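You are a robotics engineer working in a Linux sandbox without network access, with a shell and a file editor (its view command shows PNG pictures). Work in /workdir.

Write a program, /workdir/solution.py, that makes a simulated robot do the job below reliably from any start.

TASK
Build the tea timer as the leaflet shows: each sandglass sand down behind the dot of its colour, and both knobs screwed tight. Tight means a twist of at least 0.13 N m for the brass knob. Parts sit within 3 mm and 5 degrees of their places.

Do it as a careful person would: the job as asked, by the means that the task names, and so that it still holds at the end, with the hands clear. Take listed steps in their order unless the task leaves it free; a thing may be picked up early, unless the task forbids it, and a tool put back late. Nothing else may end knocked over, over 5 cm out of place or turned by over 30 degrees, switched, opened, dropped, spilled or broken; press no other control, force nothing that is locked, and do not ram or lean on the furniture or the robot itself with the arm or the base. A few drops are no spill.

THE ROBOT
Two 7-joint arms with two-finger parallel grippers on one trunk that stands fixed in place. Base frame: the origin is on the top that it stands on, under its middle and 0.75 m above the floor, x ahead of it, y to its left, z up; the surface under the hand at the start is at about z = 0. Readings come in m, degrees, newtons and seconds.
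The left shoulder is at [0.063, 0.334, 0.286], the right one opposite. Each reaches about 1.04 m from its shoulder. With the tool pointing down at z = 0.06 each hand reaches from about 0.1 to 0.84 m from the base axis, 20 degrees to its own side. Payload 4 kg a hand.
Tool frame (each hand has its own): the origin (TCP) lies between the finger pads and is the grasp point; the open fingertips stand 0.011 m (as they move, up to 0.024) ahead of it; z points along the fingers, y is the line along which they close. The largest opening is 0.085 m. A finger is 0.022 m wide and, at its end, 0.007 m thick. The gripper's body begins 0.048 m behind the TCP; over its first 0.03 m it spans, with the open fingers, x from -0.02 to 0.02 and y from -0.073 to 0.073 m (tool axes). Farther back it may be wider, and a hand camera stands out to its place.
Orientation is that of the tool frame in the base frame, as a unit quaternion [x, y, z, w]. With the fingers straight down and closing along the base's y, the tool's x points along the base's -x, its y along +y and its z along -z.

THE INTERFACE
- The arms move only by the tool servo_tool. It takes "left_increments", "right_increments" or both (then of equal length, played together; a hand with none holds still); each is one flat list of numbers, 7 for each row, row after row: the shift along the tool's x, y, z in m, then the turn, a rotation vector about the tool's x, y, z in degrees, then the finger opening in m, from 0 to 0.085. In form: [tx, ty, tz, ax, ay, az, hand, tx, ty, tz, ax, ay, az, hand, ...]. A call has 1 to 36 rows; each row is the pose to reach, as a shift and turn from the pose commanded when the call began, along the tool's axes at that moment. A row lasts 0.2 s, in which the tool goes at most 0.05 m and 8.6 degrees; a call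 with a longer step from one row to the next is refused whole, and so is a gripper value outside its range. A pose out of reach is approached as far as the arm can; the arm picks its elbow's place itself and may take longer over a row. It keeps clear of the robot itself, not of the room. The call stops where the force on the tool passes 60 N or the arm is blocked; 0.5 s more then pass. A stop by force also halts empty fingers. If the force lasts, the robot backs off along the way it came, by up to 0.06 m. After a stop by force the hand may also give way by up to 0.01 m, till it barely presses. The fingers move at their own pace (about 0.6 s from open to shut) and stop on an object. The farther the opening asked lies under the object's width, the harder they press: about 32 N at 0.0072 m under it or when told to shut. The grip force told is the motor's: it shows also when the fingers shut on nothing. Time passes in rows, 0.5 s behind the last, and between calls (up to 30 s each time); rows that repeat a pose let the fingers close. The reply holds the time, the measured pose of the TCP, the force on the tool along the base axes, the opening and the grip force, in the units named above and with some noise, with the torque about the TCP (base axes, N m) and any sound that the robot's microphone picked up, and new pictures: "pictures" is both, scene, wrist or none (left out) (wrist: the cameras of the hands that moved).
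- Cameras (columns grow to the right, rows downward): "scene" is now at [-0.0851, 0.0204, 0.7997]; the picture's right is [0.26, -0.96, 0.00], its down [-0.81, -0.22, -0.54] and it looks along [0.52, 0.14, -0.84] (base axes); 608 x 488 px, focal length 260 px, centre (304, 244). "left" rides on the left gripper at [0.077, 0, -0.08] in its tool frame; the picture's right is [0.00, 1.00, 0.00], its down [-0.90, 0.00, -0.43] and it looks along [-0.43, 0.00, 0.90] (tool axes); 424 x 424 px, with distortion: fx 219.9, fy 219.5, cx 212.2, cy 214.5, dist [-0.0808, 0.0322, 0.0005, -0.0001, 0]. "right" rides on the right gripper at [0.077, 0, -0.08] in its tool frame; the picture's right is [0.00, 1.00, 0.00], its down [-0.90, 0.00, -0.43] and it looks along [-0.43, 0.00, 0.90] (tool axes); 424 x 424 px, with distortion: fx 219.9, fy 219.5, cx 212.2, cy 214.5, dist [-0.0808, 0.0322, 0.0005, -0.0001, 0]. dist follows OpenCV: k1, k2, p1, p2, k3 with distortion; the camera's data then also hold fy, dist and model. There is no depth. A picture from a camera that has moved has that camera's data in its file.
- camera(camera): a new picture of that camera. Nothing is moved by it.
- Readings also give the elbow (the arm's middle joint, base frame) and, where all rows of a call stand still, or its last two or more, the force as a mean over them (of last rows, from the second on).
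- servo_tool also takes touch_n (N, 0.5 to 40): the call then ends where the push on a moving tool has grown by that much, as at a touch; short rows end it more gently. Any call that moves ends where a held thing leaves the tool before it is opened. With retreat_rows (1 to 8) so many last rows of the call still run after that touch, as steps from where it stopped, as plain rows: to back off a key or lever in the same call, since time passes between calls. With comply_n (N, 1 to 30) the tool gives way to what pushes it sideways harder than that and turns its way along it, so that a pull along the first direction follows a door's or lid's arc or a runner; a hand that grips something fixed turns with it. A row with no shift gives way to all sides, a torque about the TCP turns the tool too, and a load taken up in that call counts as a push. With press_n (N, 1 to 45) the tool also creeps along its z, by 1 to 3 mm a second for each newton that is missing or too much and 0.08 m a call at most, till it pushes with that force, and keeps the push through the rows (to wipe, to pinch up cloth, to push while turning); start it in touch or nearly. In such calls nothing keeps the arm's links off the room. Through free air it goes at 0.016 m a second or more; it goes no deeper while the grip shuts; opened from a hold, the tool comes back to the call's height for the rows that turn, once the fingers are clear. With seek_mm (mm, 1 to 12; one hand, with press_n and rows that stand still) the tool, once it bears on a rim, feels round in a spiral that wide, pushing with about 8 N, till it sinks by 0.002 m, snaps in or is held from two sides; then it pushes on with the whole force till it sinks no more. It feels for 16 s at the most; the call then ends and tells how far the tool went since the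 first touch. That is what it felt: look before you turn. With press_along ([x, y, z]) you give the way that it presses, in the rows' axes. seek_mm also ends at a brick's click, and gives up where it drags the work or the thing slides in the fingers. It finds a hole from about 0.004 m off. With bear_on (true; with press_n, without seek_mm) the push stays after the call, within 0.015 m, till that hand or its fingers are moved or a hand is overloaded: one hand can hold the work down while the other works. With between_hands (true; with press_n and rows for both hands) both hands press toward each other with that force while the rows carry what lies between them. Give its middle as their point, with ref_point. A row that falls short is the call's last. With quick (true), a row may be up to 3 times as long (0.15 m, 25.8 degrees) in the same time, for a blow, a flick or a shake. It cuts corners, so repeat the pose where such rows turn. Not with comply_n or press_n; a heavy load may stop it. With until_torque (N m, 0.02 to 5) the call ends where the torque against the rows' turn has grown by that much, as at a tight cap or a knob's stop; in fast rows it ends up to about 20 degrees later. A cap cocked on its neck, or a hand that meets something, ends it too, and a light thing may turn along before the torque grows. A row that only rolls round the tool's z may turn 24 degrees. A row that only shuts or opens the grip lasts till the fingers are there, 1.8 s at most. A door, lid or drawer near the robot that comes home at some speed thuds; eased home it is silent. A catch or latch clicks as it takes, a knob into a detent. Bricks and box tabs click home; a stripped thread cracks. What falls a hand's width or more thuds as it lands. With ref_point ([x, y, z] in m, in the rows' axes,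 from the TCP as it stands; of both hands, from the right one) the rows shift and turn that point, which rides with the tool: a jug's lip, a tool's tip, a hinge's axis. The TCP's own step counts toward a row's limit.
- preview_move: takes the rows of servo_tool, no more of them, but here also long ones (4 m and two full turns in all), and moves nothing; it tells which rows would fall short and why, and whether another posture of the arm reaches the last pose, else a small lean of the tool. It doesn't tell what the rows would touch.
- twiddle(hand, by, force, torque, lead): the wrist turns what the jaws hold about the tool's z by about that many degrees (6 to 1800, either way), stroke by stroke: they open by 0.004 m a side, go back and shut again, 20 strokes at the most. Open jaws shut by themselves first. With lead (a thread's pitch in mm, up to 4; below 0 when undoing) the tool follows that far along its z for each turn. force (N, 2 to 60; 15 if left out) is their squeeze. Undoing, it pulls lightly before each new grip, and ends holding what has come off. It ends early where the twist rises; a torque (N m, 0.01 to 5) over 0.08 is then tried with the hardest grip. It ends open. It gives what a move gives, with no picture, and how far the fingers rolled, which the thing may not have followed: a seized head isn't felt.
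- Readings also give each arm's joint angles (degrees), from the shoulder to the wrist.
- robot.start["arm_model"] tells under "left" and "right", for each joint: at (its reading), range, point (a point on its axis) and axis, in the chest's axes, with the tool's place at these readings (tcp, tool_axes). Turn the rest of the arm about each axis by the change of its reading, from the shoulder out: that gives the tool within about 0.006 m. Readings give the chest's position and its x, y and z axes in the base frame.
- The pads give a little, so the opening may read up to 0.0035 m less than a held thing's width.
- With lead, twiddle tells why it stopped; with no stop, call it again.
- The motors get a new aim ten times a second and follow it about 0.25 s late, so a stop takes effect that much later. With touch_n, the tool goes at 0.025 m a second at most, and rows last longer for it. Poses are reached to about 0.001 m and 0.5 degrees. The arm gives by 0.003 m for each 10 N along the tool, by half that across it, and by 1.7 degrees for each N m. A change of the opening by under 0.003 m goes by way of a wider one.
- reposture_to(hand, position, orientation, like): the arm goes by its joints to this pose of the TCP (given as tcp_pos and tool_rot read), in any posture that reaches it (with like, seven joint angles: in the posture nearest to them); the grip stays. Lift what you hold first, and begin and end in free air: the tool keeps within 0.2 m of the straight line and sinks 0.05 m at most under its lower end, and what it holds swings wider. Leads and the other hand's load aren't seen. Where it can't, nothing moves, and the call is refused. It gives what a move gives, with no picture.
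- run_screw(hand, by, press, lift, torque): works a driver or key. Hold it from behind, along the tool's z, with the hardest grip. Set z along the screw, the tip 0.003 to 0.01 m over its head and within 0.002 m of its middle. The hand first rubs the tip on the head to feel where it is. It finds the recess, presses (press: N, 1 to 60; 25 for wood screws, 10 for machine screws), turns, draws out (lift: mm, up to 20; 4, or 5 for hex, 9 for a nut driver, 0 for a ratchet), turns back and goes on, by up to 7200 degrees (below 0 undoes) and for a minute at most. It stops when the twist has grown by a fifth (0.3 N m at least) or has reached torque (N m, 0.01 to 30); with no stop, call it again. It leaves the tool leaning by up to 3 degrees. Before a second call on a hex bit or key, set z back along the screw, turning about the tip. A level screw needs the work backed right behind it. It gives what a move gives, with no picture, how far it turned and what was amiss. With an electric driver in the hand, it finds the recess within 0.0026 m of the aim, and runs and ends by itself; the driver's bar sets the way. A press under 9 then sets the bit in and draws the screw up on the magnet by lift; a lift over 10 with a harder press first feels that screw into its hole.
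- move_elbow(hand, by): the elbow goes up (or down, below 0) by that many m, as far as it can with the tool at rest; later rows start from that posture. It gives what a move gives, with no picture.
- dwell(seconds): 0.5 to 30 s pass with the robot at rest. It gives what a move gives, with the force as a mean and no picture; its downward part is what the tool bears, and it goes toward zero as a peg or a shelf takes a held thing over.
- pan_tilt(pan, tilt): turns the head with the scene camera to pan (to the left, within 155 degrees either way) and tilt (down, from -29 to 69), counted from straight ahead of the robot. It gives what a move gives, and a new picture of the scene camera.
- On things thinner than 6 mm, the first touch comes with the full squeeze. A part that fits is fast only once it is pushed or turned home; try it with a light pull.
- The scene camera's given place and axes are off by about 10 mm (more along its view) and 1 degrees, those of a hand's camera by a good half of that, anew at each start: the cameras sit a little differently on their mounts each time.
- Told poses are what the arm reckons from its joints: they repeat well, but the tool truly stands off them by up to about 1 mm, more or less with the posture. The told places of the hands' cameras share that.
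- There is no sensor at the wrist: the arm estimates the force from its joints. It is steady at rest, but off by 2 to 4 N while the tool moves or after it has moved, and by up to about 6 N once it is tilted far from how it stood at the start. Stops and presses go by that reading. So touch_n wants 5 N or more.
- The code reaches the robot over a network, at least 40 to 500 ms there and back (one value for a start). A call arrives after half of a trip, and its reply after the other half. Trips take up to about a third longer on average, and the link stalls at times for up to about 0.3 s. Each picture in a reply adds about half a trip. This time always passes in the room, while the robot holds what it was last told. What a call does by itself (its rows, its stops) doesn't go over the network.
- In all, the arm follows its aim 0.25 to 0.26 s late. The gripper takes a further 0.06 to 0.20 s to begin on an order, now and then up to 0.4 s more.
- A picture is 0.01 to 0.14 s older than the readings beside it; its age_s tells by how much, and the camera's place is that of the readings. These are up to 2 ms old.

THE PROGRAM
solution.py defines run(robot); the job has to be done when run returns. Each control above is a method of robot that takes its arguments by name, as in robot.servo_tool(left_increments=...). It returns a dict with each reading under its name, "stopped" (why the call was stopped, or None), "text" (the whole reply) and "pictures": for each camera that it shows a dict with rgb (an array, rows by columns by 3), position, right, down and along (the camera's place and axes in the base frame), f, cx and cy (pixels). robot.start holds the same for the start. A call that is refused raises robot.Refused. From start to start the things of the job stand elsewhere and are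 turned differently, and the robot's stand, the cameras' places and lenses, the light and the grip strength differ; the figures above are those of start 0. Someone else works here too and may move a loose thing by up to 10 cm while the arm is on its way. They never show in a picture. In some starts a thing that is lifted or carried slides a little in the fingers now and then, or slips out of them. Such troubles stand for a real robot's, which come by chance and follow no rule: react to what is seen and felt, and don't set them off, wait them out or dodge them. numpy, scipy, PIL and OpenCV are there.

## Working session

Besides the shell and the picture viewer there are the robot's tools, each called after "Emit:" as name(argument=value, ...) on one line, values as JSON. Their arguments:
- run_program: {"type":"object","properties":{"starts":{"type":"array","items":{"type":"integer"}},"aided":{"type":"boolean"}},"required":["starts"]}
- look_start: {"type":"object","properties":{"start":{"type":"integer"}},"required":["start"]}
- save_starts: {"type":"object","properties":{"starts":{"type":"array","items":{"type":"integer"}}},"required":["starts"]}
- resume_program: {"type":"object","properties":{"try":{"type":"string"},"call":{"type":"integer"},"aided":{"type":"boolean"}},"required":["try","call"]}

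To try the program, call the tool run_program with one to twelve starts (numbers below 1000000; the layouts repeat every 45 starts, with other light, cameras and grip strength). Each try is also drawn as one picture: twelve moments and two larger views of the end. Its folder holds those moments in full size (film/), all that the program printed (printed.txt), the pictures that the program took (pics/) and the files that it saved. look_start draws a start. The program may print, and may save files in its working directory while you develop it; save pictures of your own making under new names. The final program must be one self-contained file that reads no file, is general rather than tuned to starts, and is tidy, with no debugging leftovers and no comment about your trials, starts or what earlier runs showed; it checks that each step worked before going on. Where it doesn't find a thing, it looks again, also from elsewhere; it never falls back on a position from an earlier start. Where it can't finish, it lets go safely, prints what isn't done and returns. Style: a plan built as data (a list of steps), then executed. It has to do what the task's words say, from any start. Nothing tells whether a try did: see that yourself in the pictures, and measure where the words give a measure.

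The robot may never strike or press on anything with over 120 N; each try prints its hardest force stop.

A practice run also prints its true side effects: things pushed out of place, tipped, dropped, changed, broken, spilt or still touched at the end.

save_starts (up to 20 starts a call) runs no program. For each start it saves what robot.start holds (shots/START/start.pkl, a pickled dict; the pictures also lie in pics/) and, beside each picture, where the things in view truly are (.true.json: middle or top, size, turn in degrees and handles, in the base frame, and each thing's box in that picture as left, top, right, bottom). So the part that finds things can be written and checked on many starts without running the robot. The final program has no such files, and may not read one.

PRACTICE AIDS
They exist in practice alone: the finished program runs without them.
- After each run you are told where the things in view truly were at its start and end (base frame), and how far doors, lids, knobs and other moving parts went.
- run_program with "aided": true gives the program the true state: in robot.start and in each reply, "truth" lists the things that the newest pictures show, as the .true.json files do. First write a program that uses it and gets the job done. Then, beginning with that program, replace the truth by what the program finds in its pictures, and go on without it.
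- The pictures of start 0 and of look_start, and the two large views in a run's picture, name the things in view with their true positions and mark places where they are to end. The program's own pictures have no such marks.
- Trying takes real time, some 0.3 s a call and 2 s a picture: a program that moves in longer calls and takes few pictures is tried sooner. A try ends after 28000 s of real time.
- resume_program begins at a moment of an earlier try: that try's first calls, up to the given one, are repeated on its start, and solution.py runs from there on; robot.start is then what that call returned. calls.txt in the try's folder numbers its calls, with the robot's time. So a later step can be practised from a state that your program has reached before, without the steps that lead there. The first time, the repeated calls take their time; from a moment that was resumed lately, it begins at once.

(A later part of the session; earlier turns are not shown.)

```bash
cd /workdir && wc -l src/*.py && ls dev runs | head -120
```

```text
   40 src/00_head.py
  106 src/10_geometry.py
  140 src/20_arm.py
  195 src/30_view.py
  135 src/40_parts.py
  123 src/45_find.py
  224 src/50_rig.py
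  206 src/60_bench.py
  422 src/70_job.py
   38 src/80_plan.py
 1629 total
dev:
base.py
draw.py
fake.py
kin.py
kinsim.py
ks.sh
lib.py
m1.py
m2.py
m3.py
m4.py
pics.py
recs.py
replay.py
restore.py
show.py
sub.py
t1.py
t10.py
t11.py
t12.py
t13.py
t14.py
t2.py
t20.py
t21.py
t22.py
t23.py
t24.py
t25.py
t26.py
t3.py
t30.py
t31.py
t32.py
t33.py
t34.py
t35.py
t36.py
t36.sh
t4.py
t5.py
t6.py
t7.py
t8.py
t9.py
truth.py
tx.py
vis0.py
vt.py
x_collect.py
x_log.py

runs:
002_start1
005_start0
006_start0
006_start44
007_start0
008_start29
009_start29
010_start0
010_start1
010_start17
010_start19
010_start22
010_start25
010_start26
010_start37
010_start39
010_start4
010_start44
010_start9
011_start2
011_start29
012_start2
013_start11
013_start17
013_start2
013_start29
013_start4
014_start109
014_start157
014_start17
014_start201
014_start256
014_start307
014_start331
014_start385
014_start406
014_start458
014_start535
014_start74
```

```bash
cd /workdir && cat src/00_head.py src/10_geometry.py src/20_arm.py src/50_rig.py
```

```text
"""Builds the tea timer of the leaflet: sandglasses, pillars, top plate, knobs.

The job is the list PLAN at the end of this file. Every part is found with the hand
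cameras, picked with a grasp that also suits its place, measured in the fingers, lowered
by touch and looked at again. Lengths are in metres and angles in degrees unless a table
says otherwise; a pose is a 4 x 4 matrix in the base frame.
"""
import contextlib
import itertools
from collections import namedtuple
from dataclasses import dataclass

import cv2
import numpy as np
from scipy import ndimage
from scipy.optimize import least_squares
from scipy.sparse.csgraph import dijkstra
from scipy.spatial.transform import Rotation

MM = 1e-3
X, Y, Z = np.eye(3)
HANDS = ("left", "right")


class Trouble(Exception):
    """A step did not work out as planned."""


class NoWay(Trouble):
    """An arm cannot get to where it is wanted; nothing has moved."""


class FootMoved(Trouble):
    """The foot does not show where it was."""


class Missing(Trouble):
    """A part has been looked for everywhere in vain."""


# ---------------------------------------------------------------- geometry

def shift(offset):
    offset = np.asarray(offset, float)
    pose = np.tile(np.eye(4), offset.shape[:-1] + (1, 1))
    pose[..., :3, 3] = offset
    return pose


def spin(vector):
    """Poses that turn by rotation vectors (radians)."""
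    vector = np.asarray(vector, float)
    pose = shift(np.zeros_like(vector))
    matrices = Rotation.from_rotvec(vector.reshape(-1, 3)).as_matrix()
    pose[..., :3, :3] = matrices.reshape(vector.shape + (3,))
    return pose


def turn(axis, degrees):
    return spin(np.radians(degrees)[..., None] * axis)


def rotation_vector(pose):
    matrices = pose[..., :3, :3]
    return Rotation.from_matrix(matrices.reshape(-1, 3, 3)).as_rotvec().reshape(matrices.shape[:-1])


def nudge(six):
    """A small shift and turn, given as six numbers."""
    return shift(six[..., :3]) @ spin(six[..., 3:])


def carry(pose, points):
    return points @ np.swapaxes(pose[..., :3, :3], -1, -2) + pose[..., None, :3, 3]


def length(vector):
    return np.linalg.norm(vector, axis=-1)


def unit(vector):
    return vector / np.maximum(length(vector), 1e-12)[..., None]


def angle(first, second):
    return np.degrees(np.arccos(np.clip(np.sum(unit(first) * unit(second), -1), -1, 1)))


def along(point, axis):
    """Poses at the points with z along the axes, and x pointing upward where it can."""
    axis = unit(np.asarray(axis, float))
    side = unit(np.cross(axis, np.where(np.abs(axis[..., 2:]) > 0.95, X, Z)))
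    pose = shift(point + 0 * axis)
    pose[..., :3, :3] = np.stack([np.cross(side, axis), side, axis], -1)
    return pose


def raised(poses, height):
    return shift(Z * height) @ poses


def backed(poses, way):
    return poses @ shift(-Z * way)


def between(start, end, count):
    """Even steps from one pose to another, the first left out."""
    step = np.linalg.inv(start) @ end
    six = np.r_[step[:3, 3], rotation_vector(step)]
    return start @ nudge(np.arange(1, count + 1)[:, None] / count * six)


# A box of half sizes `half`, widened by `radius` round its z and by `pad` all over.
Solid = namedtuple("Solid", "pose half radius pad", defaults=(0.0, 0.0))


def box(low, high, frame=np.eye(4)):
    low, high = np.array(low), np.array(high)
    return Solid(frame @ shift((low + high) / 2), (high - low) / 2)


def drum(frame, radius, low, high):
    return Solid(frame @ shift(Z * (low + high) / 2), Z * (high - low) / 2, radius)


def capsule(start, end, radius):
    start, end = np.array(start), np.array(end)
    return Solid(along((start + end) / 2, end - start), Z * length(end - start) / 2, 0.0, radius)


def distance(points, solids):
    """How far each point is from the nearest of the solids."""
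    flat = points.reshape(-1, 3).T.astype(np.float32)
    nearest = np.full(flat.shape[1], 9.0, np.float32)
    for solid in solids:
        pose = solid.pose.astype(np.float32)
        x, y, z = np.abs(pose[:3, :3].T @ (flat - pose[:3, 3:])) - np.float32(solid.half)[:, None]
        flank = _outside(x, y) - np.float32(solid.radius)
        np.minimum(nearest, _outside(flank, z) - np.float32(solid.pad), out=nearest)
    return nearest.reshape(points.shape[:-1])


def _outside(a, b):
    return np.sqrt(np.maximum(a, 0) ** 2 + np.maximum(b, 0) ** 2) + np.minimum(np.maximum(a, b), 0)


# ---------------------------------------------------------------- the arms

# Balls (mm) that cover a finger, mirrored in x: x, out from the pad, back from the tip, radius.
FINGER_BALLS = np.array([
    (11, 0, 0, 0), (11, 7, 0, 0), (11, 13.5, 7, 0), (7.5, 3.5, 3.5, 3.5), (2, 3.5, 3.5, 3.5),
    (5, 7, 13, 7), (5, 7, 24, 7), (5, 8, 35, 8), (8, 13, 45, 12), (7, 21, 52, 12)]) * MM
# Balls (mm) that cover the gripper's body and its camera: x, y, z in the tool frame, radius.
BODY_BALLS = np.array([
    (0, 0, -68, 20), (0, 22, -68, 20), (0, -22, -68, 20), (0, 0, -105, 43), (0, 0, -135, 44),
    (0, 0, -170, 47), (0, 0, -215, 50), (0, 0, -260, 52), (-42, 0, -108, 28), (55, 0, -110, 26),
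    (82, 0, -103, 31), (60, 22, -162, 33), (60, -22, -162, 33)]) * MM
KNUCKLE = np.array([7, 57, -78, 15]) * MM
LINK_RADII = np.array([65, 65, 70, 80, 65, 60, 60, 70]) * MM
JOINT_MARGIN = 11.0
SWIVELS = np.arange(-90, 91, 15)


def fingertip(opening):
    """How far the fingertips stand ahead of the TCP: the fingers swing on links."""
    return np.sqrt(0.05715 ** 2 - (opening / 2 - 0.0049) ** 2) - 0.032


def hand_balls(opening):
    finger = FINGER_BALLS * (1, 1, -1, 1) + (0, opening / 2, fingertip(opening), 0)
    finger = np.vstack([finger, (finger[-1] + KNUCKLE) / 2, KNUCKLE])
    mirrored = [finger * (x, y, 1, 1) for x in (1, -1) for y in (1, -1)]
    return np.vstack(mirrored + [BODY_BALLS])


def link_centres(shoulder, elbow, wrist):
    """The centres of the balls that cover the upper arm and the forearm."""
    upper = [shoulder + (elbow - shoulder) * share for share in (0.4, 0.6, 0.8, 1)]
    return np.stack(upper + [elbow + (wrist - elbow) * share for share in (0.25, 0.5, 0.75, 1)], -2)


def ball_gaps(poses, balls, solids):
    """The gaps between the solids and the balls that ride on each pose."""
    return distance(carry(poses, balls[:, :3]), solids) - balls[:, 3]


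def crowding(gaps, radii):
    """A cost for narrow gaps, endless at a touch. The bulkier a piece, the more room it wants."""
    return np.where(gaps < 0, np.inf, 3 * np.maximum(1 - gaps / (0.004 + 0.5 * radii), 0) ** 2).max(-1)


class Arm:
    """Kinematics and bulk of one arm, from the robot's own model of it."""

    def __init__(self, name, start):
        model = start["arm_model"][name]
        chest = shift(start["chest position"])
        chest[:3, :3] = np.array(start["chest axes"]).T
        self.at = np.array(model["at"])
        self.low, self.high = np.array(model["range"]).T
        self.points = carry(chest, np.array(model["point"]))
        self.axes = unit(np.array(model["axis"]) @ chest[:3, :3].T)
        self.twists = np.zeros((7, 4, 4))
        self.twists[:, :3, :3] = np.cross(np.eye(3), self.axes[:, None])
        self.twists[:, :3, 3] = np.cross(self.points, self.axes)
        tool = Rotation.from_matrix(np.array(model["tool_axes"]).T).as_rotvec()
        self.tool = chest @ shift(model["tcp"]) @ spin(tool)
        points, axes, tool = self.frames(np.zeros(7))
        self.signs = np.sign(axes.sum(1))
        self.shoulder = np.r_[points[0, :2], points[1, 2]]
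        self.upper, self.fore, self.hand = np.diff([*points[1::2, 2], tool[2, 3]])

    def frames(self, joints):
        """The joints' points and axes, and the tool's pose."""
        change = np.radians(joints - self.at)[..., None, None]
        steps = np.eye(4) + np.sin(change) * self.twists + (1 - np.cos(change)) * (self.twists @ self.twists)
        total, points, axes = np.eye(4), [], []
        for i in range(7):
            total = total @ steps[..., i, :, :]
            points.append(total[..., :3, :3] @ self.points[i] + total[..., :3, 3])
            axes.append(total[..., :3, :3] @ self.axes[i])
        return np.stack(points, -2), np.stack(axes, -2), total @ self.tool

    def postures(self, poses, solids):
        """Rough joint angles for each pose, for all swivels of the elbow, and how awkward they are."""
        poses = poses[..., None, :, :]
        reach = poses[..., :3, 3] - self.hand * poses[..., :3, 2] - self.shoulder
        span, line = length(reach)[..., None], unit(reach)
        up = unit(Z - line * line[..., 2:])
        swivel = np.radians(SWIVELS)[:, None]
        foot = (self.upper ** 2 - self.fore ** 2 + span ** 2) / (2 * span)
        rise = np.sqrt(np.maximum(self.upper ** 2 - foot ** 2, 0))
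        elbow = foot * line + rise * (up * np.cos(swivel) + np.cross(line, up) * np.sin(swivel))
        found = []
        for shoulder_side, wrist_side in itertools.product((1, -1), repeat=2):
            frame, joints = np.eye(4), []
            for link, side in ((elbow, shoulder_side), (reach - elbow, 1), (poses[..., :3, 2], wrist_side)):
                x, y, z = np.moveaxis((unit(link)[..., None, :] @ frame[..., :3, :3])[..., 0, :], -1, 0)
                joints += [np.degrees(np.arctan2(side * y, side * x)), side * np.degrees(np.arccos(z.clip(-1, 1)))]
                frame = frame @ turn(Z, joints[-2]) @ turn(Y, joints[-1])
            rest = np.swapaxes(frame[..., :3, :3], -1, -2) @ poses[..., :3, :3]
            joints.append(np.degrees(np.arctan2(-rest[..., 1, 0], -rest[..., 0, 0])))
            found.append(np.stack(joints, -1) * self.signs)
        joints = np.concatenate(found, -2)
        links = link_centres(self.shoulder, self.shoulder + elbow, self.shoulder + reach)
        awkward = (SWIVELS / 60) ** 2 + crowding(distance(links, solids) - LINK_RADII, LINK_RADII)
        return joints, np.tile(awkward, 4) + np.sum((joints[..., [2, 4]] / 150) ** 2, -1) + self.strain(joints)

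    def strain(self, joints):
        """A cost that grows toward the joints' ends and a straight wrist, and is endless close to them."""
        room = np.minimum(np.minimum(joints - self.low, self.high - joints).min(-1), np.abs(joints[..., 5]) - 5)
        return np.where(room > JOINT_MARGIN, np.maximum(1 - room / 35, 0) ** 2 * 3, np.inf)

    def follow(self, joints, poses, rounds=2):
        """The joint angles along a row of poses, moving the joints as little as the servo does."""
        track = []
        for pose in poses:
            for _ in range(rounds):
                points, axes, tool = self.frames(joints)
                jacobian = np.concatenate([np.cross(axes, tool[..., None, :3, 3] - points), axes], -1)
                error = np.concatenate([pose[:3, 3] - tool[..., :3, 3],
                                        rotation_vector(pose @ np.linalg.inv(tool))], -1)
                gram = np.swapaxes(jacobian, -1, -2) @ jacobian + 1e-5 * np.eye(6)
                joints = joints + np.degrees(jacobian @ np.linalg.solve(gram, error[..., None]))[..., 0]
            track.append(joints)
        return np.stack(track, -2)

    def gaps(self, joints, balls, solids):
        """The gaps that the balls of the links and of the hand keep from the solids and from the upper arm."""
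        points, _, tool = self.frames(joints)
        links = link_centres(*(points[..., i, :] for i in (1, 3, 5)))
        own = length(carry(tool, balls[:, :3])[..., None, :] - links[..., None, :4, :]) - balls[:, 3:] - LINK_RADII[:4]
        hand = np.minimum(own.min(-1), ball_gaps(tool, balls, solids))
        return np.concatenate([distance(links, solids) - LINK_RADII, hand], -1)

    def solids(self, joints, opening):
        """The arm as an obstacle to the other one."""
        points, _, tool = self.frames(joints)
        palm, camera, mount = carry(tool, np.array([(0, 0, -0.11), (0.07, 0, -0.11), (0.05, 0, -0.17)]))
        fingers = [box((-0.011, opening / 2, -0.025), (0.011, opening / 2 + 0.015, fingertip(opening)), tool @ turn(Z, side))
                   for side in (0, 180)]
        return [capsule(points[1], points[3], 0.075), capsule(points[3], points[5], 0.065),
                capsule(points[5], palm, 0.06), capsule(camera, mount, 0.05),
                box((-0.022, -0.075, -0.1), (0.022, 0.075, -0.025), tool), *fingers]


# ---------------------------------------------------------------- moving

CAMERA = np.array([0.077, 0, -0.08])
AIMS = along(CAMERA, [(-0.26, side, 0.97) for side in (0, 0.45, -0.45)])  # into the clear part of a hand's picture
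WIDE_OPEN = 0.085
PARKED = np.array([4.0, -22, 0, 80, 0, 65, 0])  # joint angles: high over its own shoulder, out of the other's way
TRAVEL_GAP, VIEW_GAP = 0.015, 0.02
NOTHING = np.zeros((0, 4))

# A way to a pose: its cost, and the joint angles at the pose and at the end of each move that starts there.
Reach = namedtuple("Reach", "cost pose joints ends")
OUT_OF_REACH = Reach(np.inf, None, None, None)


def other(hand):
    return HANDS[1 - HANDS.index(hand)]


class Rig:
    """The robot's controls, with moves that keep clear of what `scenery` returns."""

    def __init__(self, robot, scenery):
        self.robot, self.state, self.scenery = robot, robot.start, scenery
        self.arms = {hand: Arm(hand, robot.start) for hand in HANDS}
        self.opening = {hand: WIDE_OPEN for hand in HANDS}
        self.load = {hand: NOTHING for hand in HANDS}
        self.random = np.random.default_rng(0)
        head = np.array(robot.start["pictures"]["scene"]["position"])
        self.stand = [drum(np.eye(4), 0.065, 0, 0.08), box((-0.06, -0.04, 0.06), (0.095, 0.04, 0.12)),
                      capsule((0.005, 0, 0.1), head, 0.035), capsule(head, head + 0.1 * Z, 0.12),
                      box((-2, -0.01, 0), (-0.1, 0.01, 2)), box((-2, -2, 0), (-0.33, 2, 2))]
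        self.stand += [capsule(arm.shoulder * (1, 1, 0), arm.shoulder, 0.055) for arm in self.arms.values()]

    def pose(self, hand):
        turned = Rotation.from_quat(self.state[hand + "_tool_rot"]).as_rotvec()
        return shift(self.state[hand + "_tcp_pos"]) @ spin(turned)

    def joints(self, hand):
        return np.array(self.state[hand + "_joint angles"])

    def balls(self, hand):
        return np.vstack([hand_balls(self.state[hand + "_opening"]), self.load[hand]])

    def obstacles(self, hand, alone=False):
        """All that the arm has to keep clear of; if `alone`, once the other arm is parked."""
        rival = other(hand)
        joints = PARKED if alone else self.joints(rival)
        solids = self.stand + self.scenery() + self.arms[rival].solids(joints, self.state[rival + "_opening"])
        if len(self.load[rival]):
            solids.append(capsule(*carry(self.arms[rival].frames(joints)[2], self.load[rival][[0, -1], :3]), 0.022))
        return solids

    def call(self, control, **arguments):
        """Runs a control and tells why it stopped early, if it did."""
        try:
            self.state = getattr(self.robot, control)(**arguments)
        except self.robot.Refused as refusal:
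            raise NoWay(f"{control} was refused: {refusal}") from None
        return self.state["stopped"]

    def rows(self, hand, steps, **options):
        rows = np.c_[steps[:, :3, 3], np.degrees(rotation_vector(steps)), np.full(len(steps), self.opening[hand])]
        return self.call("servo_tool", **{hand + "_increments": rows.ravel().tolist()}, **options)

    def slide(self, hand, goal, stride=0.02, **options):
        """Moves the tool in a straight line, `stride` per row."""
        while True:
            step = np.linalg.inv(self.pose(hand)) @ goal
            count = int(max(length(step[:3, 3]) / stride, np.degrees(length(rotation_vector(step))) / 8)) + 1
            stopped = self.rows(hand, between(np.eye(4), step, count)[:36], **options)
            if stopped or count <= 36:
                return stopped

    def hold_still(self, hand, count, **options):
        return self.rows(hand, np.tile(np.eye(4), (count, 1, 1)), **options)

    def grip(self, hand, opening):
        if opening != self.opening[hand]:
            self.opening[hand] = opening
            self.hold_still(hand, 4)
        return self.state[hand + "_opening"]

    def reach(self, hand, pose, ends, balls, solids, gap=0.0):
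        """The best posture for a pose from which the servo can also go straight to each of the `ends`."""
        arm = self.arms[hand]
        joints, cost = arm.postures(pose, solids)
        cost = cost + np.abs(joints - self.joints(hand)).max(-1) / 300
        best = [i for i in np.argsort(cost)[:10] if np.isfinite(cost[i])]
        if not best:
            return OUT_OF_REACH
        lines = [between(pose, end, 9) for end in ends]
        tracks = [arm.follow(joints[best], [pose], 4)]
        tracks += [arm.follow(tracks[0][:, 0], line) for line in lines]
        every = np.concatenate(tracks, 1)
        error = np.abs(arm.frames(every)[2] - np.concatenate([[pose], *lines])).max((1, 2, 3))
        tight = crowding(arm.gaps(every, balls, solids) - gap, np.r_[LINK_RADII, balls[:, 3]])
        cost = np.where(error < 0.002, cost[best] + (arm.strain(every) + tight).max(-1), np.inf)
        i = np.argmin(cost)
        return Reach(cost[i], pose, tracks[0][i, 0], [track[i, -1] for track in tracks[1:]])

    def easiest(self, hand, poses, ends, balls, solids):
        """The best reach among several poses, each with its own ends."""
        every = np.stack([poses, *ends], 1)
        rough = crowding(ball_gaps(every, balls, solids), balls[:, 3]).max(-1)
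        free = np.flatnonzero(np.isfinite(rough))
        if len(free):
            rough[free] += self.arms[hand].postures(every[free], solids)[1].min(-1).max(-1)
        best = OUT_OF_REACH
        for i in np.argsort(rough)[:6]:
            if rough[i] + 0.3 < best.cost:
                best = min(best, self.reach(hand, poses[i], every[i, 1:], balls, solids), key=lambda way: way.cost)
        return best

    def route(self, hand, goal, barred):
        """Stops in joint space that lead to the goal without the barred legs, by a roadmap that is checked as needed."""
        arm, start = self.arms[hand], self.joints(hand)
        balls, solids = self.balls(hand), self.obstacles(hand)
        stops = [start, goal, PARKED]
        for joints in (start, goal):
            rise = shift(np.arange(1, 9)[:, None] * 0.03 * Z) @ arm.frames(joints)[2]
            stops += list(arm.follow(joints, rise)[1::2])
        stops, checked = np.array(stops), {}
        for _ in range(6):
            gaps = np.minimum(arm.gaps(stops, balls, solids).min(-1) - 0.001, TRAVEL_GAP)
            usable = (gaps >= TRAVEL_GAP) & np.isfinite(arm.strain(stops))
            usable[:2] = True
            weights = (np.abs(stops[:, None] - stops).max(-1) + 20) * np.outer(usable, usable)
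            while True:
                for (i, j), free in checked.items():
                    weights[i, j] *= free
                before = dijkstra(weights, indices=0, return_predecessors=True)[1]
                path = [1]
                while before[path[0]] >= 0:
                    path.insert(0, before[path[0]])
                if path[0] != 0:
                    break
                for i, j in zip(path, path[1:]):
                    if (i, j) not in checked:
                        line = np.linspace(stops[i], stops[j], int(np.abs(stops[i] - stops[j]).max() / 1.5) + 2)
                        checked[i, j] = (arm.gaps(line, balls, solids).min() >= min(gaps[i], gaps[j])
                                         and all(np.abs(stops[[i, j]] - leg).max() > 10 for leg in barred))
                if all(checked[leg] for leg in zip(path, path[1:])):
                    return stops[path]
            pairs = self.random.choice(stops[usable], (2, 25))
            blend = pairs[0] + self.random.random((25, 1)) * (pairs[1] - pairs[0])
            stops = np.vstack([stops, blend + self.random.normal(0, 20, (25, 7))])
        raise NoWay(f"the {hand} arm has no free way")

    def travel(self, hand, goal):
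        """Takes the arm to the joint angles through free air, by another route where the robot refuses one."""
        barred = []
        for _ in range(6):
            stops = self.route(hand, goal, barred)
            for leg in zip(stops, stops[1:]):
                if not self._swing(hand, *leg):
                    barred.append(leg)
                    break
            else:
                return
        raise NoWay(f"the {hand} arm has no free way")

    def _swing(self, hand, start, end):
        """One leg in joint space, split as long as the tool would stray far. Tells whether it ended as planned."""
        joints = np.linspace(start, end, 21)
        tools = self.arms[hand].frames(joints)[2]
        track = tools[:, :3, 3]
        line = np.linspace(track[0], track[-1], 21)
        if length(track - line).max() > 0.12 or track[:, 2].min() < line[:, 2].min() - 0.03:
            # The robot takes no goal with a nearly straight wrist.
            split = max(range(3, 18), key=lambda i: min(abs(joints[i, 5]), 25) - 0.1 * abs(i - 10))
            return self._swing(hand, start, joints[split]) and self._swing(hand, joints[split], end)
        if np.abs(end - start).max() > 0.2:
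            quaternion = Rotation.from_matrix(tools[-1, :3, :3]).as_quat()
            try:
                stopped = self.call("reposture_to", hand=hand, position=track[-1].tolist(),
                                    orientation=quaternion.tolist(), like=end.tolist())
            except NoWay:
                return False
            if stopped:
                raise Trouble(f"the {hand} arm was stopped: {stopped}")
        return np.abs(self.joints(hand) - end).max() < 25

    def face(self, hand, target, reach, slants, dislike, reserved=()):
        """Takes the camera to a clear view of the target, from a direction that `dislike` puts little cost on."""
        solids, balls = self.obstacles(hand) + list(reserved), self.balls(hand)
        rays = np.array([leaning[:3, 2] for leaning in leanings(180 - np.array(slants), 20)])
        reaches = reach * np.array([1, 1.2, 1.45])
        lines = target - rays[:, None] * np.arange(0.02, reach, 0.005)[:, None]
        cost = dislike(rays) + 4 * (1 - ramp(distance(lines, solids)[:, 6:].min(-1), 0, 0.02))
        cost += 2 * (distance(lines[:, :6], reserved).min(-1) < 0.002)
        cameras = along(target - reaches[:, None, None] * rays, rays)
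        poses = cameras[:, :, None, None] @ turn(Z, np.arange(0, 360, 45))[:, None] @ np.linalg.inv(AIMS)
        cost = cost[:, None, None] + np.array([0, 1, 2.2])[:, None, None, None] + np.tile([0, 0.8, 0.8], (8, 1))
        poses, cost = poses.reshape(-1, 4, 4), cost.ravel()
        free = np.flatnonzero(ball_gaps(poses, balls, solids).min(-1) > VIEW_GAP + 0.003)
        free = free[np.argsort(cost[free])[:1000]]
        joints, awkward = self.arms[hand].postures(poses[free], solids)
        cost = cost[free] + (1.5 * awkward + np.abs(joints - self.joints(hand)).max(-1) / 80).min(-1)
        for i in free[np.argsort(cost)[:min(np.isfinite(cost).sum(), 25)]]:
            way = self.reach(hand, poses[i], [], balls, solids, VIEW_GAP)
            if np.isfinite(way.cost):
                with contextlib.suppress(NoWay):
                    self.travel(hand, way.joints)
                    return True
        return False

    def park(self, hand):
        """Takes an arm out of the way. Where it is hemmed in, the other arm goes first, and then it rises by touch."""
        for attempt, name in enumerate([hand, other(hand)] * 4):
            if attempt > 2 and self.pose(name)[2, 3] < 0.33:
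                self.slide(name, raised(self.pose(name), 0.05), 0.005, touch_n=10)
            with contextlib.suppress(NoWay):
                if np.abs(self.joints(name) - PARKED).max() > 10:
                    self.travel(name, PARKED)
                if name == hand:
                    return
        raise NoWay(f"the {hand} arm is hemmed in")

    def snap(self, hand, mount):
        picture = self.robot.camera(camera=hand)["pictures"][hand]
        near = [name for name in HANDS if length(self.pose(name)[:3, 3] - self.pose(hand)[:3, 3]) < 0.3]
        return View(picture, mount, [(self.pose(name), self.state[name + "_opening"]) for name in near])
```

```bash
cd /workdir && cat src/60_bench.py
```

```text
# ---------------------------------------------------------------- the bench

# Where a part belongs: on which post of the foot, and how high its middle is as it enters and when it sits.
Seat = namedtuple("Seat", "kind post entry height")
ANCHORED, ADRIFT = 0.2 * MM, 1.5 * MM  # the sway of a watching camera, with and without a correction against the timer
TABLE = box((-2, -2, -1), (2, 2, 0))
UNSEEN = [box((0.16, -0.6, 0), (2, 2, 0.27)), box((-1, 0.44, 0), (2, 2, 2)), box((0.66, -2, 0), (2, 2, 2))]


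def surroundings(foot):
    room = [box((-1, 0.54, 0), (2, 2, 2), foot), box((0.31, -0.1, 0), (1, 0.55, 0.31), foot), box((0.45, -2, 0), (2, 2, 2), foot)]
    room += [drum(foot @ shift((x, y, 0)), 0.041, 0, 0.073) for x in (0.174, 0.275) for y in (-0.013, 0.075)]
    return room + [drum(foot @ shift((0.218, -0.13, 0)), 0.07, 0, 0.152), box((0.155, -0.245, 0), (0.265, -0.13, 0.27), foot),
                   box((0.19, -0.13, 0.1), (0.26, -0.04, 0.152), foot)]


class Bench:
    """What is known about the things on the table, and the looking that keeps it up to date."""

    def __init__(self, robot, kinds):
        self.rig = Rig(robot, lambda: self.solids() + self.unseen)
        self.mounts = {hand: np.zeros(6) for hand in HANDS}
        self.room, self.unseen = [], UNSEEN
        self.foot, self.colours = None, None
        self.unused = list(kinds)   # the parts that are neither built in nor held
        self.loose = []             # sightings of those
        self.built = {}             # (kind, post): its seat

    def seat_pose(self, seat):
        posts = {"left rod": ROD_Y[0], "right rod": ROD_Y[1], "middle": 0.0, **dict(zip(self.colours, SOCKET_Y))}
        return self.foot @ shift((0, posts[seat.post], seat.height)) @ turn(Z, 90)

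    def timer(self):
        """The foot with all that is built on it."""
        if self.foot is None:
            return []
        rods = [drum(self.foot @ shift(Y * y), 0.003, 0, ROD_TOP) for y in ROD_Y]
        parts = [placed(seat.kind, self.seat_pose(seat)) for seat in self.built.values()]
        return [box((-0.04, -0.09, 0), (0.04, 0.09, FOOT_TOP), self.foot)] + rods + parts

    def solids(self):
        return [TABLE] + self.room + self.timer() + [placed(seen.kind, seen.pose) for seen in self.loose]

    def forget(self, part):
        self.loose = [seen for seen in self.loose if seen is not part]

    @contextlib.contextmanager
    def without(self, part):
        """Leaves a loose part out of account for a while."""
        loose = self.loose
        self.forget(part)
        try:
            yield
        finally:
            self.loose = loose

    def snap(self, hand):
        return self.rig.snap(hand, self.mounts[hand])

    def tour(self, hand, target, reach, count):
        """Pictures of the target from different sides."""
        self.rig.park(other(hand))
        views = []

        def known(rays):
            return sum(6 * np.exp(-(angle(rays, view.ray(target)) / 32) ** 2) for view in views)

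        while len(views) < count and self.rig.face(hand, target, reach, (20, 35, 50), known):
            views.append(self.snap(hand))
        return views

    def nearer_hand(self, point):
        return HANDS[int(point[1] < 0)]

    def inspect(self, target, reach, count=3):
        """A tour with the nearer hand or, if that gets too few views, with the other as well."""
        hand = self.nearer_hand(target)
        views = self.tour(hand, target, reach, count)
        return views if len(views) > 1 else views + self.tour(other(hand), target, reach, count - len(views))

    def spot_foot(self, hands):
        """Looks over the table from above till the three dots show."""
        for hand, y in itertools.product(hands, (0, 0.15, -0.15)):
            middle = np.array([0.28, y, 0])
            for view in self.tour(hand, middle, 0.45, 1):
                score, foot, colours = spot_foot(view, middle, 0.25)
                if score > 0.5 and self.colours in (None, colours):
                    self.foot, self.colours = foot, colours
                    return hand
        raise Trouble("the foot is not to be seen")

    def calibrate(self, hand):
        for reach in (0.22, 0.25):
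            views = self.tour(hand, self.foot[:3, 3] + 0.03 * Z, reach, 4)
            found = calibrate(views, self.foot, self.colours) if views else Fit(None, 0)
            if found.support > FOUND:
                self.foot = found.pose
                return
            self.mounts[hand][:] = 0
            self.spot_foot([hand])
        raise Trouble(f"the {hand} camera gets no clear view of the foot")

    def landmarks(self):
        """The pieces by which the timer is recognised: dots, rods, and the sandglasses and plate once they sit."""
        seats = [seat for seat in self.built.values() if seat.kind not in (PILLAR, KNOB)]
        return foot_pieces(self.colours) + [Piece(carry(np.linalg.inv(self.foot) @ self.seat_pose(seat), piece.points), piece.colour)
                                            for seat in seats for piece in seat.kind.pieces]

    def screens(self):
        """The parts that may hide a landmark."""
        return ([placed(seat.kind, self.seat_pose(seat)) for seat in self.built.values() if seat.kind not in GLASSES.values()]
                + [placed(seen.kind, seen.pose) for seen in self.loose])

    def track_foot(self, views, screens=()):
        """Follows the foot, which slides easily, and tells whether the views still show it."""
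        stayed, moved = (fit(self.landmarks(), self.foot, views, (way, way, 0.02, 0.01, 0.01, way / 2), self.screens() + list(screens))
                         for way in (1, 5))
        found = moved if moved.support > stayed.support + 0.04 else stayed
        if found.support > TRACKED:
            self.foot = found.pose
        return found.support > TRACKED

    def anchor(self, view, point, screens):
        """Puts a view's camera right against the timer, so that the arm's errors drop out. Gives the correction."""
        view.sway = ANCHORED
        found = fit(self.landmarks(), self.foot, [view], (1, 1, 0.7, 0.1, 0.1, 0.1), self.screens() + screens, shift(point), (3, 2, 2))
        correction = self.foot @ np.linalg.inv(found.pose)
        view.told = correction @ view.told
        return correction

    def find_foot(self, hand):
        """Looks for the foot where it was, then all over the table."""
        for _ in range(2):
            views = self.tour(hand, self.foot[:3, 3] + 0.05 * Z, 0.25, 3)
            if self.track_foot(views):
                return
            last = self.foot
            for score, foot, colours in sorted((spot_foot(view, last[:3, 3], 0.15) for view in views), key=lambda spot: -spot[0]):
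                self.foot = foot if colours == self.colours else last
                if self.track_foot(views):
                    return
            self.foot = last
            self.spot_foot([hand])
        raise Trouble("the foot is not to be seen")

    def review(self, views, centre, span, guess=None):
        """Measures the loose parts round the centre anew and searches there for those that are missing."""
        for part in [seen for seen in self.loose if length(seen.pose[:2, 3] - centre[:2]) < span]:
            self.forget(part)
            solids = self.solids()
            again = sight(part.kind, part.pose, views, solids)
            if again.merit > SURE:
                self.loose.append(again)
            elif again.merit > FOUND or sum(view.sees(carry(part.pose, part.kind.inside), solids).all() for view in views) < 2:
                self.loose.append(part)
        missing = list(self.unused)
        for part in self.loose:
            missing.remove(part.kind)
        found = identify(missing, views, np.r_[centre[:2] - span, 0], np.r_[centre[:2] + span, 0.13],
                         self.solids()[1:], [guess] if guess else [])
        self.loose += found
        return found

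    def scan(self, spot):
        self.review(self.inspect(spot, 0.3), spot, 0.2)

    def hunting_spots(self):
        sideways = (0.22, -0.22, 0, 0.4, -0.4)
        return [self.foot[:3, 3] * (0, 1, 0) + (x, y, 0.03) for x in (0.28, 0.42, 0.12) for y in sideways]

    def survey(self):
        """Finds the foot, learns how the cameras sit, and finds the parts on both sides."""
        for hand in HANDS:
            self.rig.slide(hand, raised(self.rig.pose(hand), max(0.36 - self.rig.pose(hand)[2, 3], 0)), 0.04)
        for hand in HANDS:
            self.rig.park(hand)
        self.spot_foot(HANDS)
        self.room, self.unseen = surroundings(shift(self.foot[:3, 3])), [box((0.1, -0.5, 0), (0.45, 0.5, 0.1))]
        for hand in HANDS:
            self.calibrate(hand)
        self.room = surroundings(shift(self.foot[:3, 3]))
        for spot in self.hunting_spots()[:3]:
            if len(self.loose) < len(self.unused):
                self.scan(spot)
        self.unseen = []

    def locate(self, kind, near):
        """A fresh, close sighting of a loose part of this kind. Looks about for it, first round `near`."""
        spots = sorted(self.hunting_spots(), key=lambda spot: length(spot - near))
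        spots.insert(0, near * (1, 1, 0) + 0.03 * Z)
        for _ in range(len(spots) + 10):
            known = [seen for seen in self.loose if seen.kind is kind]
            if known:
                guess = min(known, key=lambda seen: length(seen.pose[:3, 3] - near))
                centre = guess.pose[:3, 3]
                views = self.inspect(centre, 0.22 if kind is PLATE else 0.19)
                self.forget(guess)
                for seen in self.review(views, centre, 0.14, guess):
                    if seen.kind is kind and length(seen.pose[:3, 3] - centre) < 0.03:
                        return seen, views
                spots.insert(0, centre * (1, 1, 0) + 0.03 * Z)
            elif spots:
                self.scan(spots.pop(0))
        raise Missing(f"the {kind.name} is nowhere to be seen")
```

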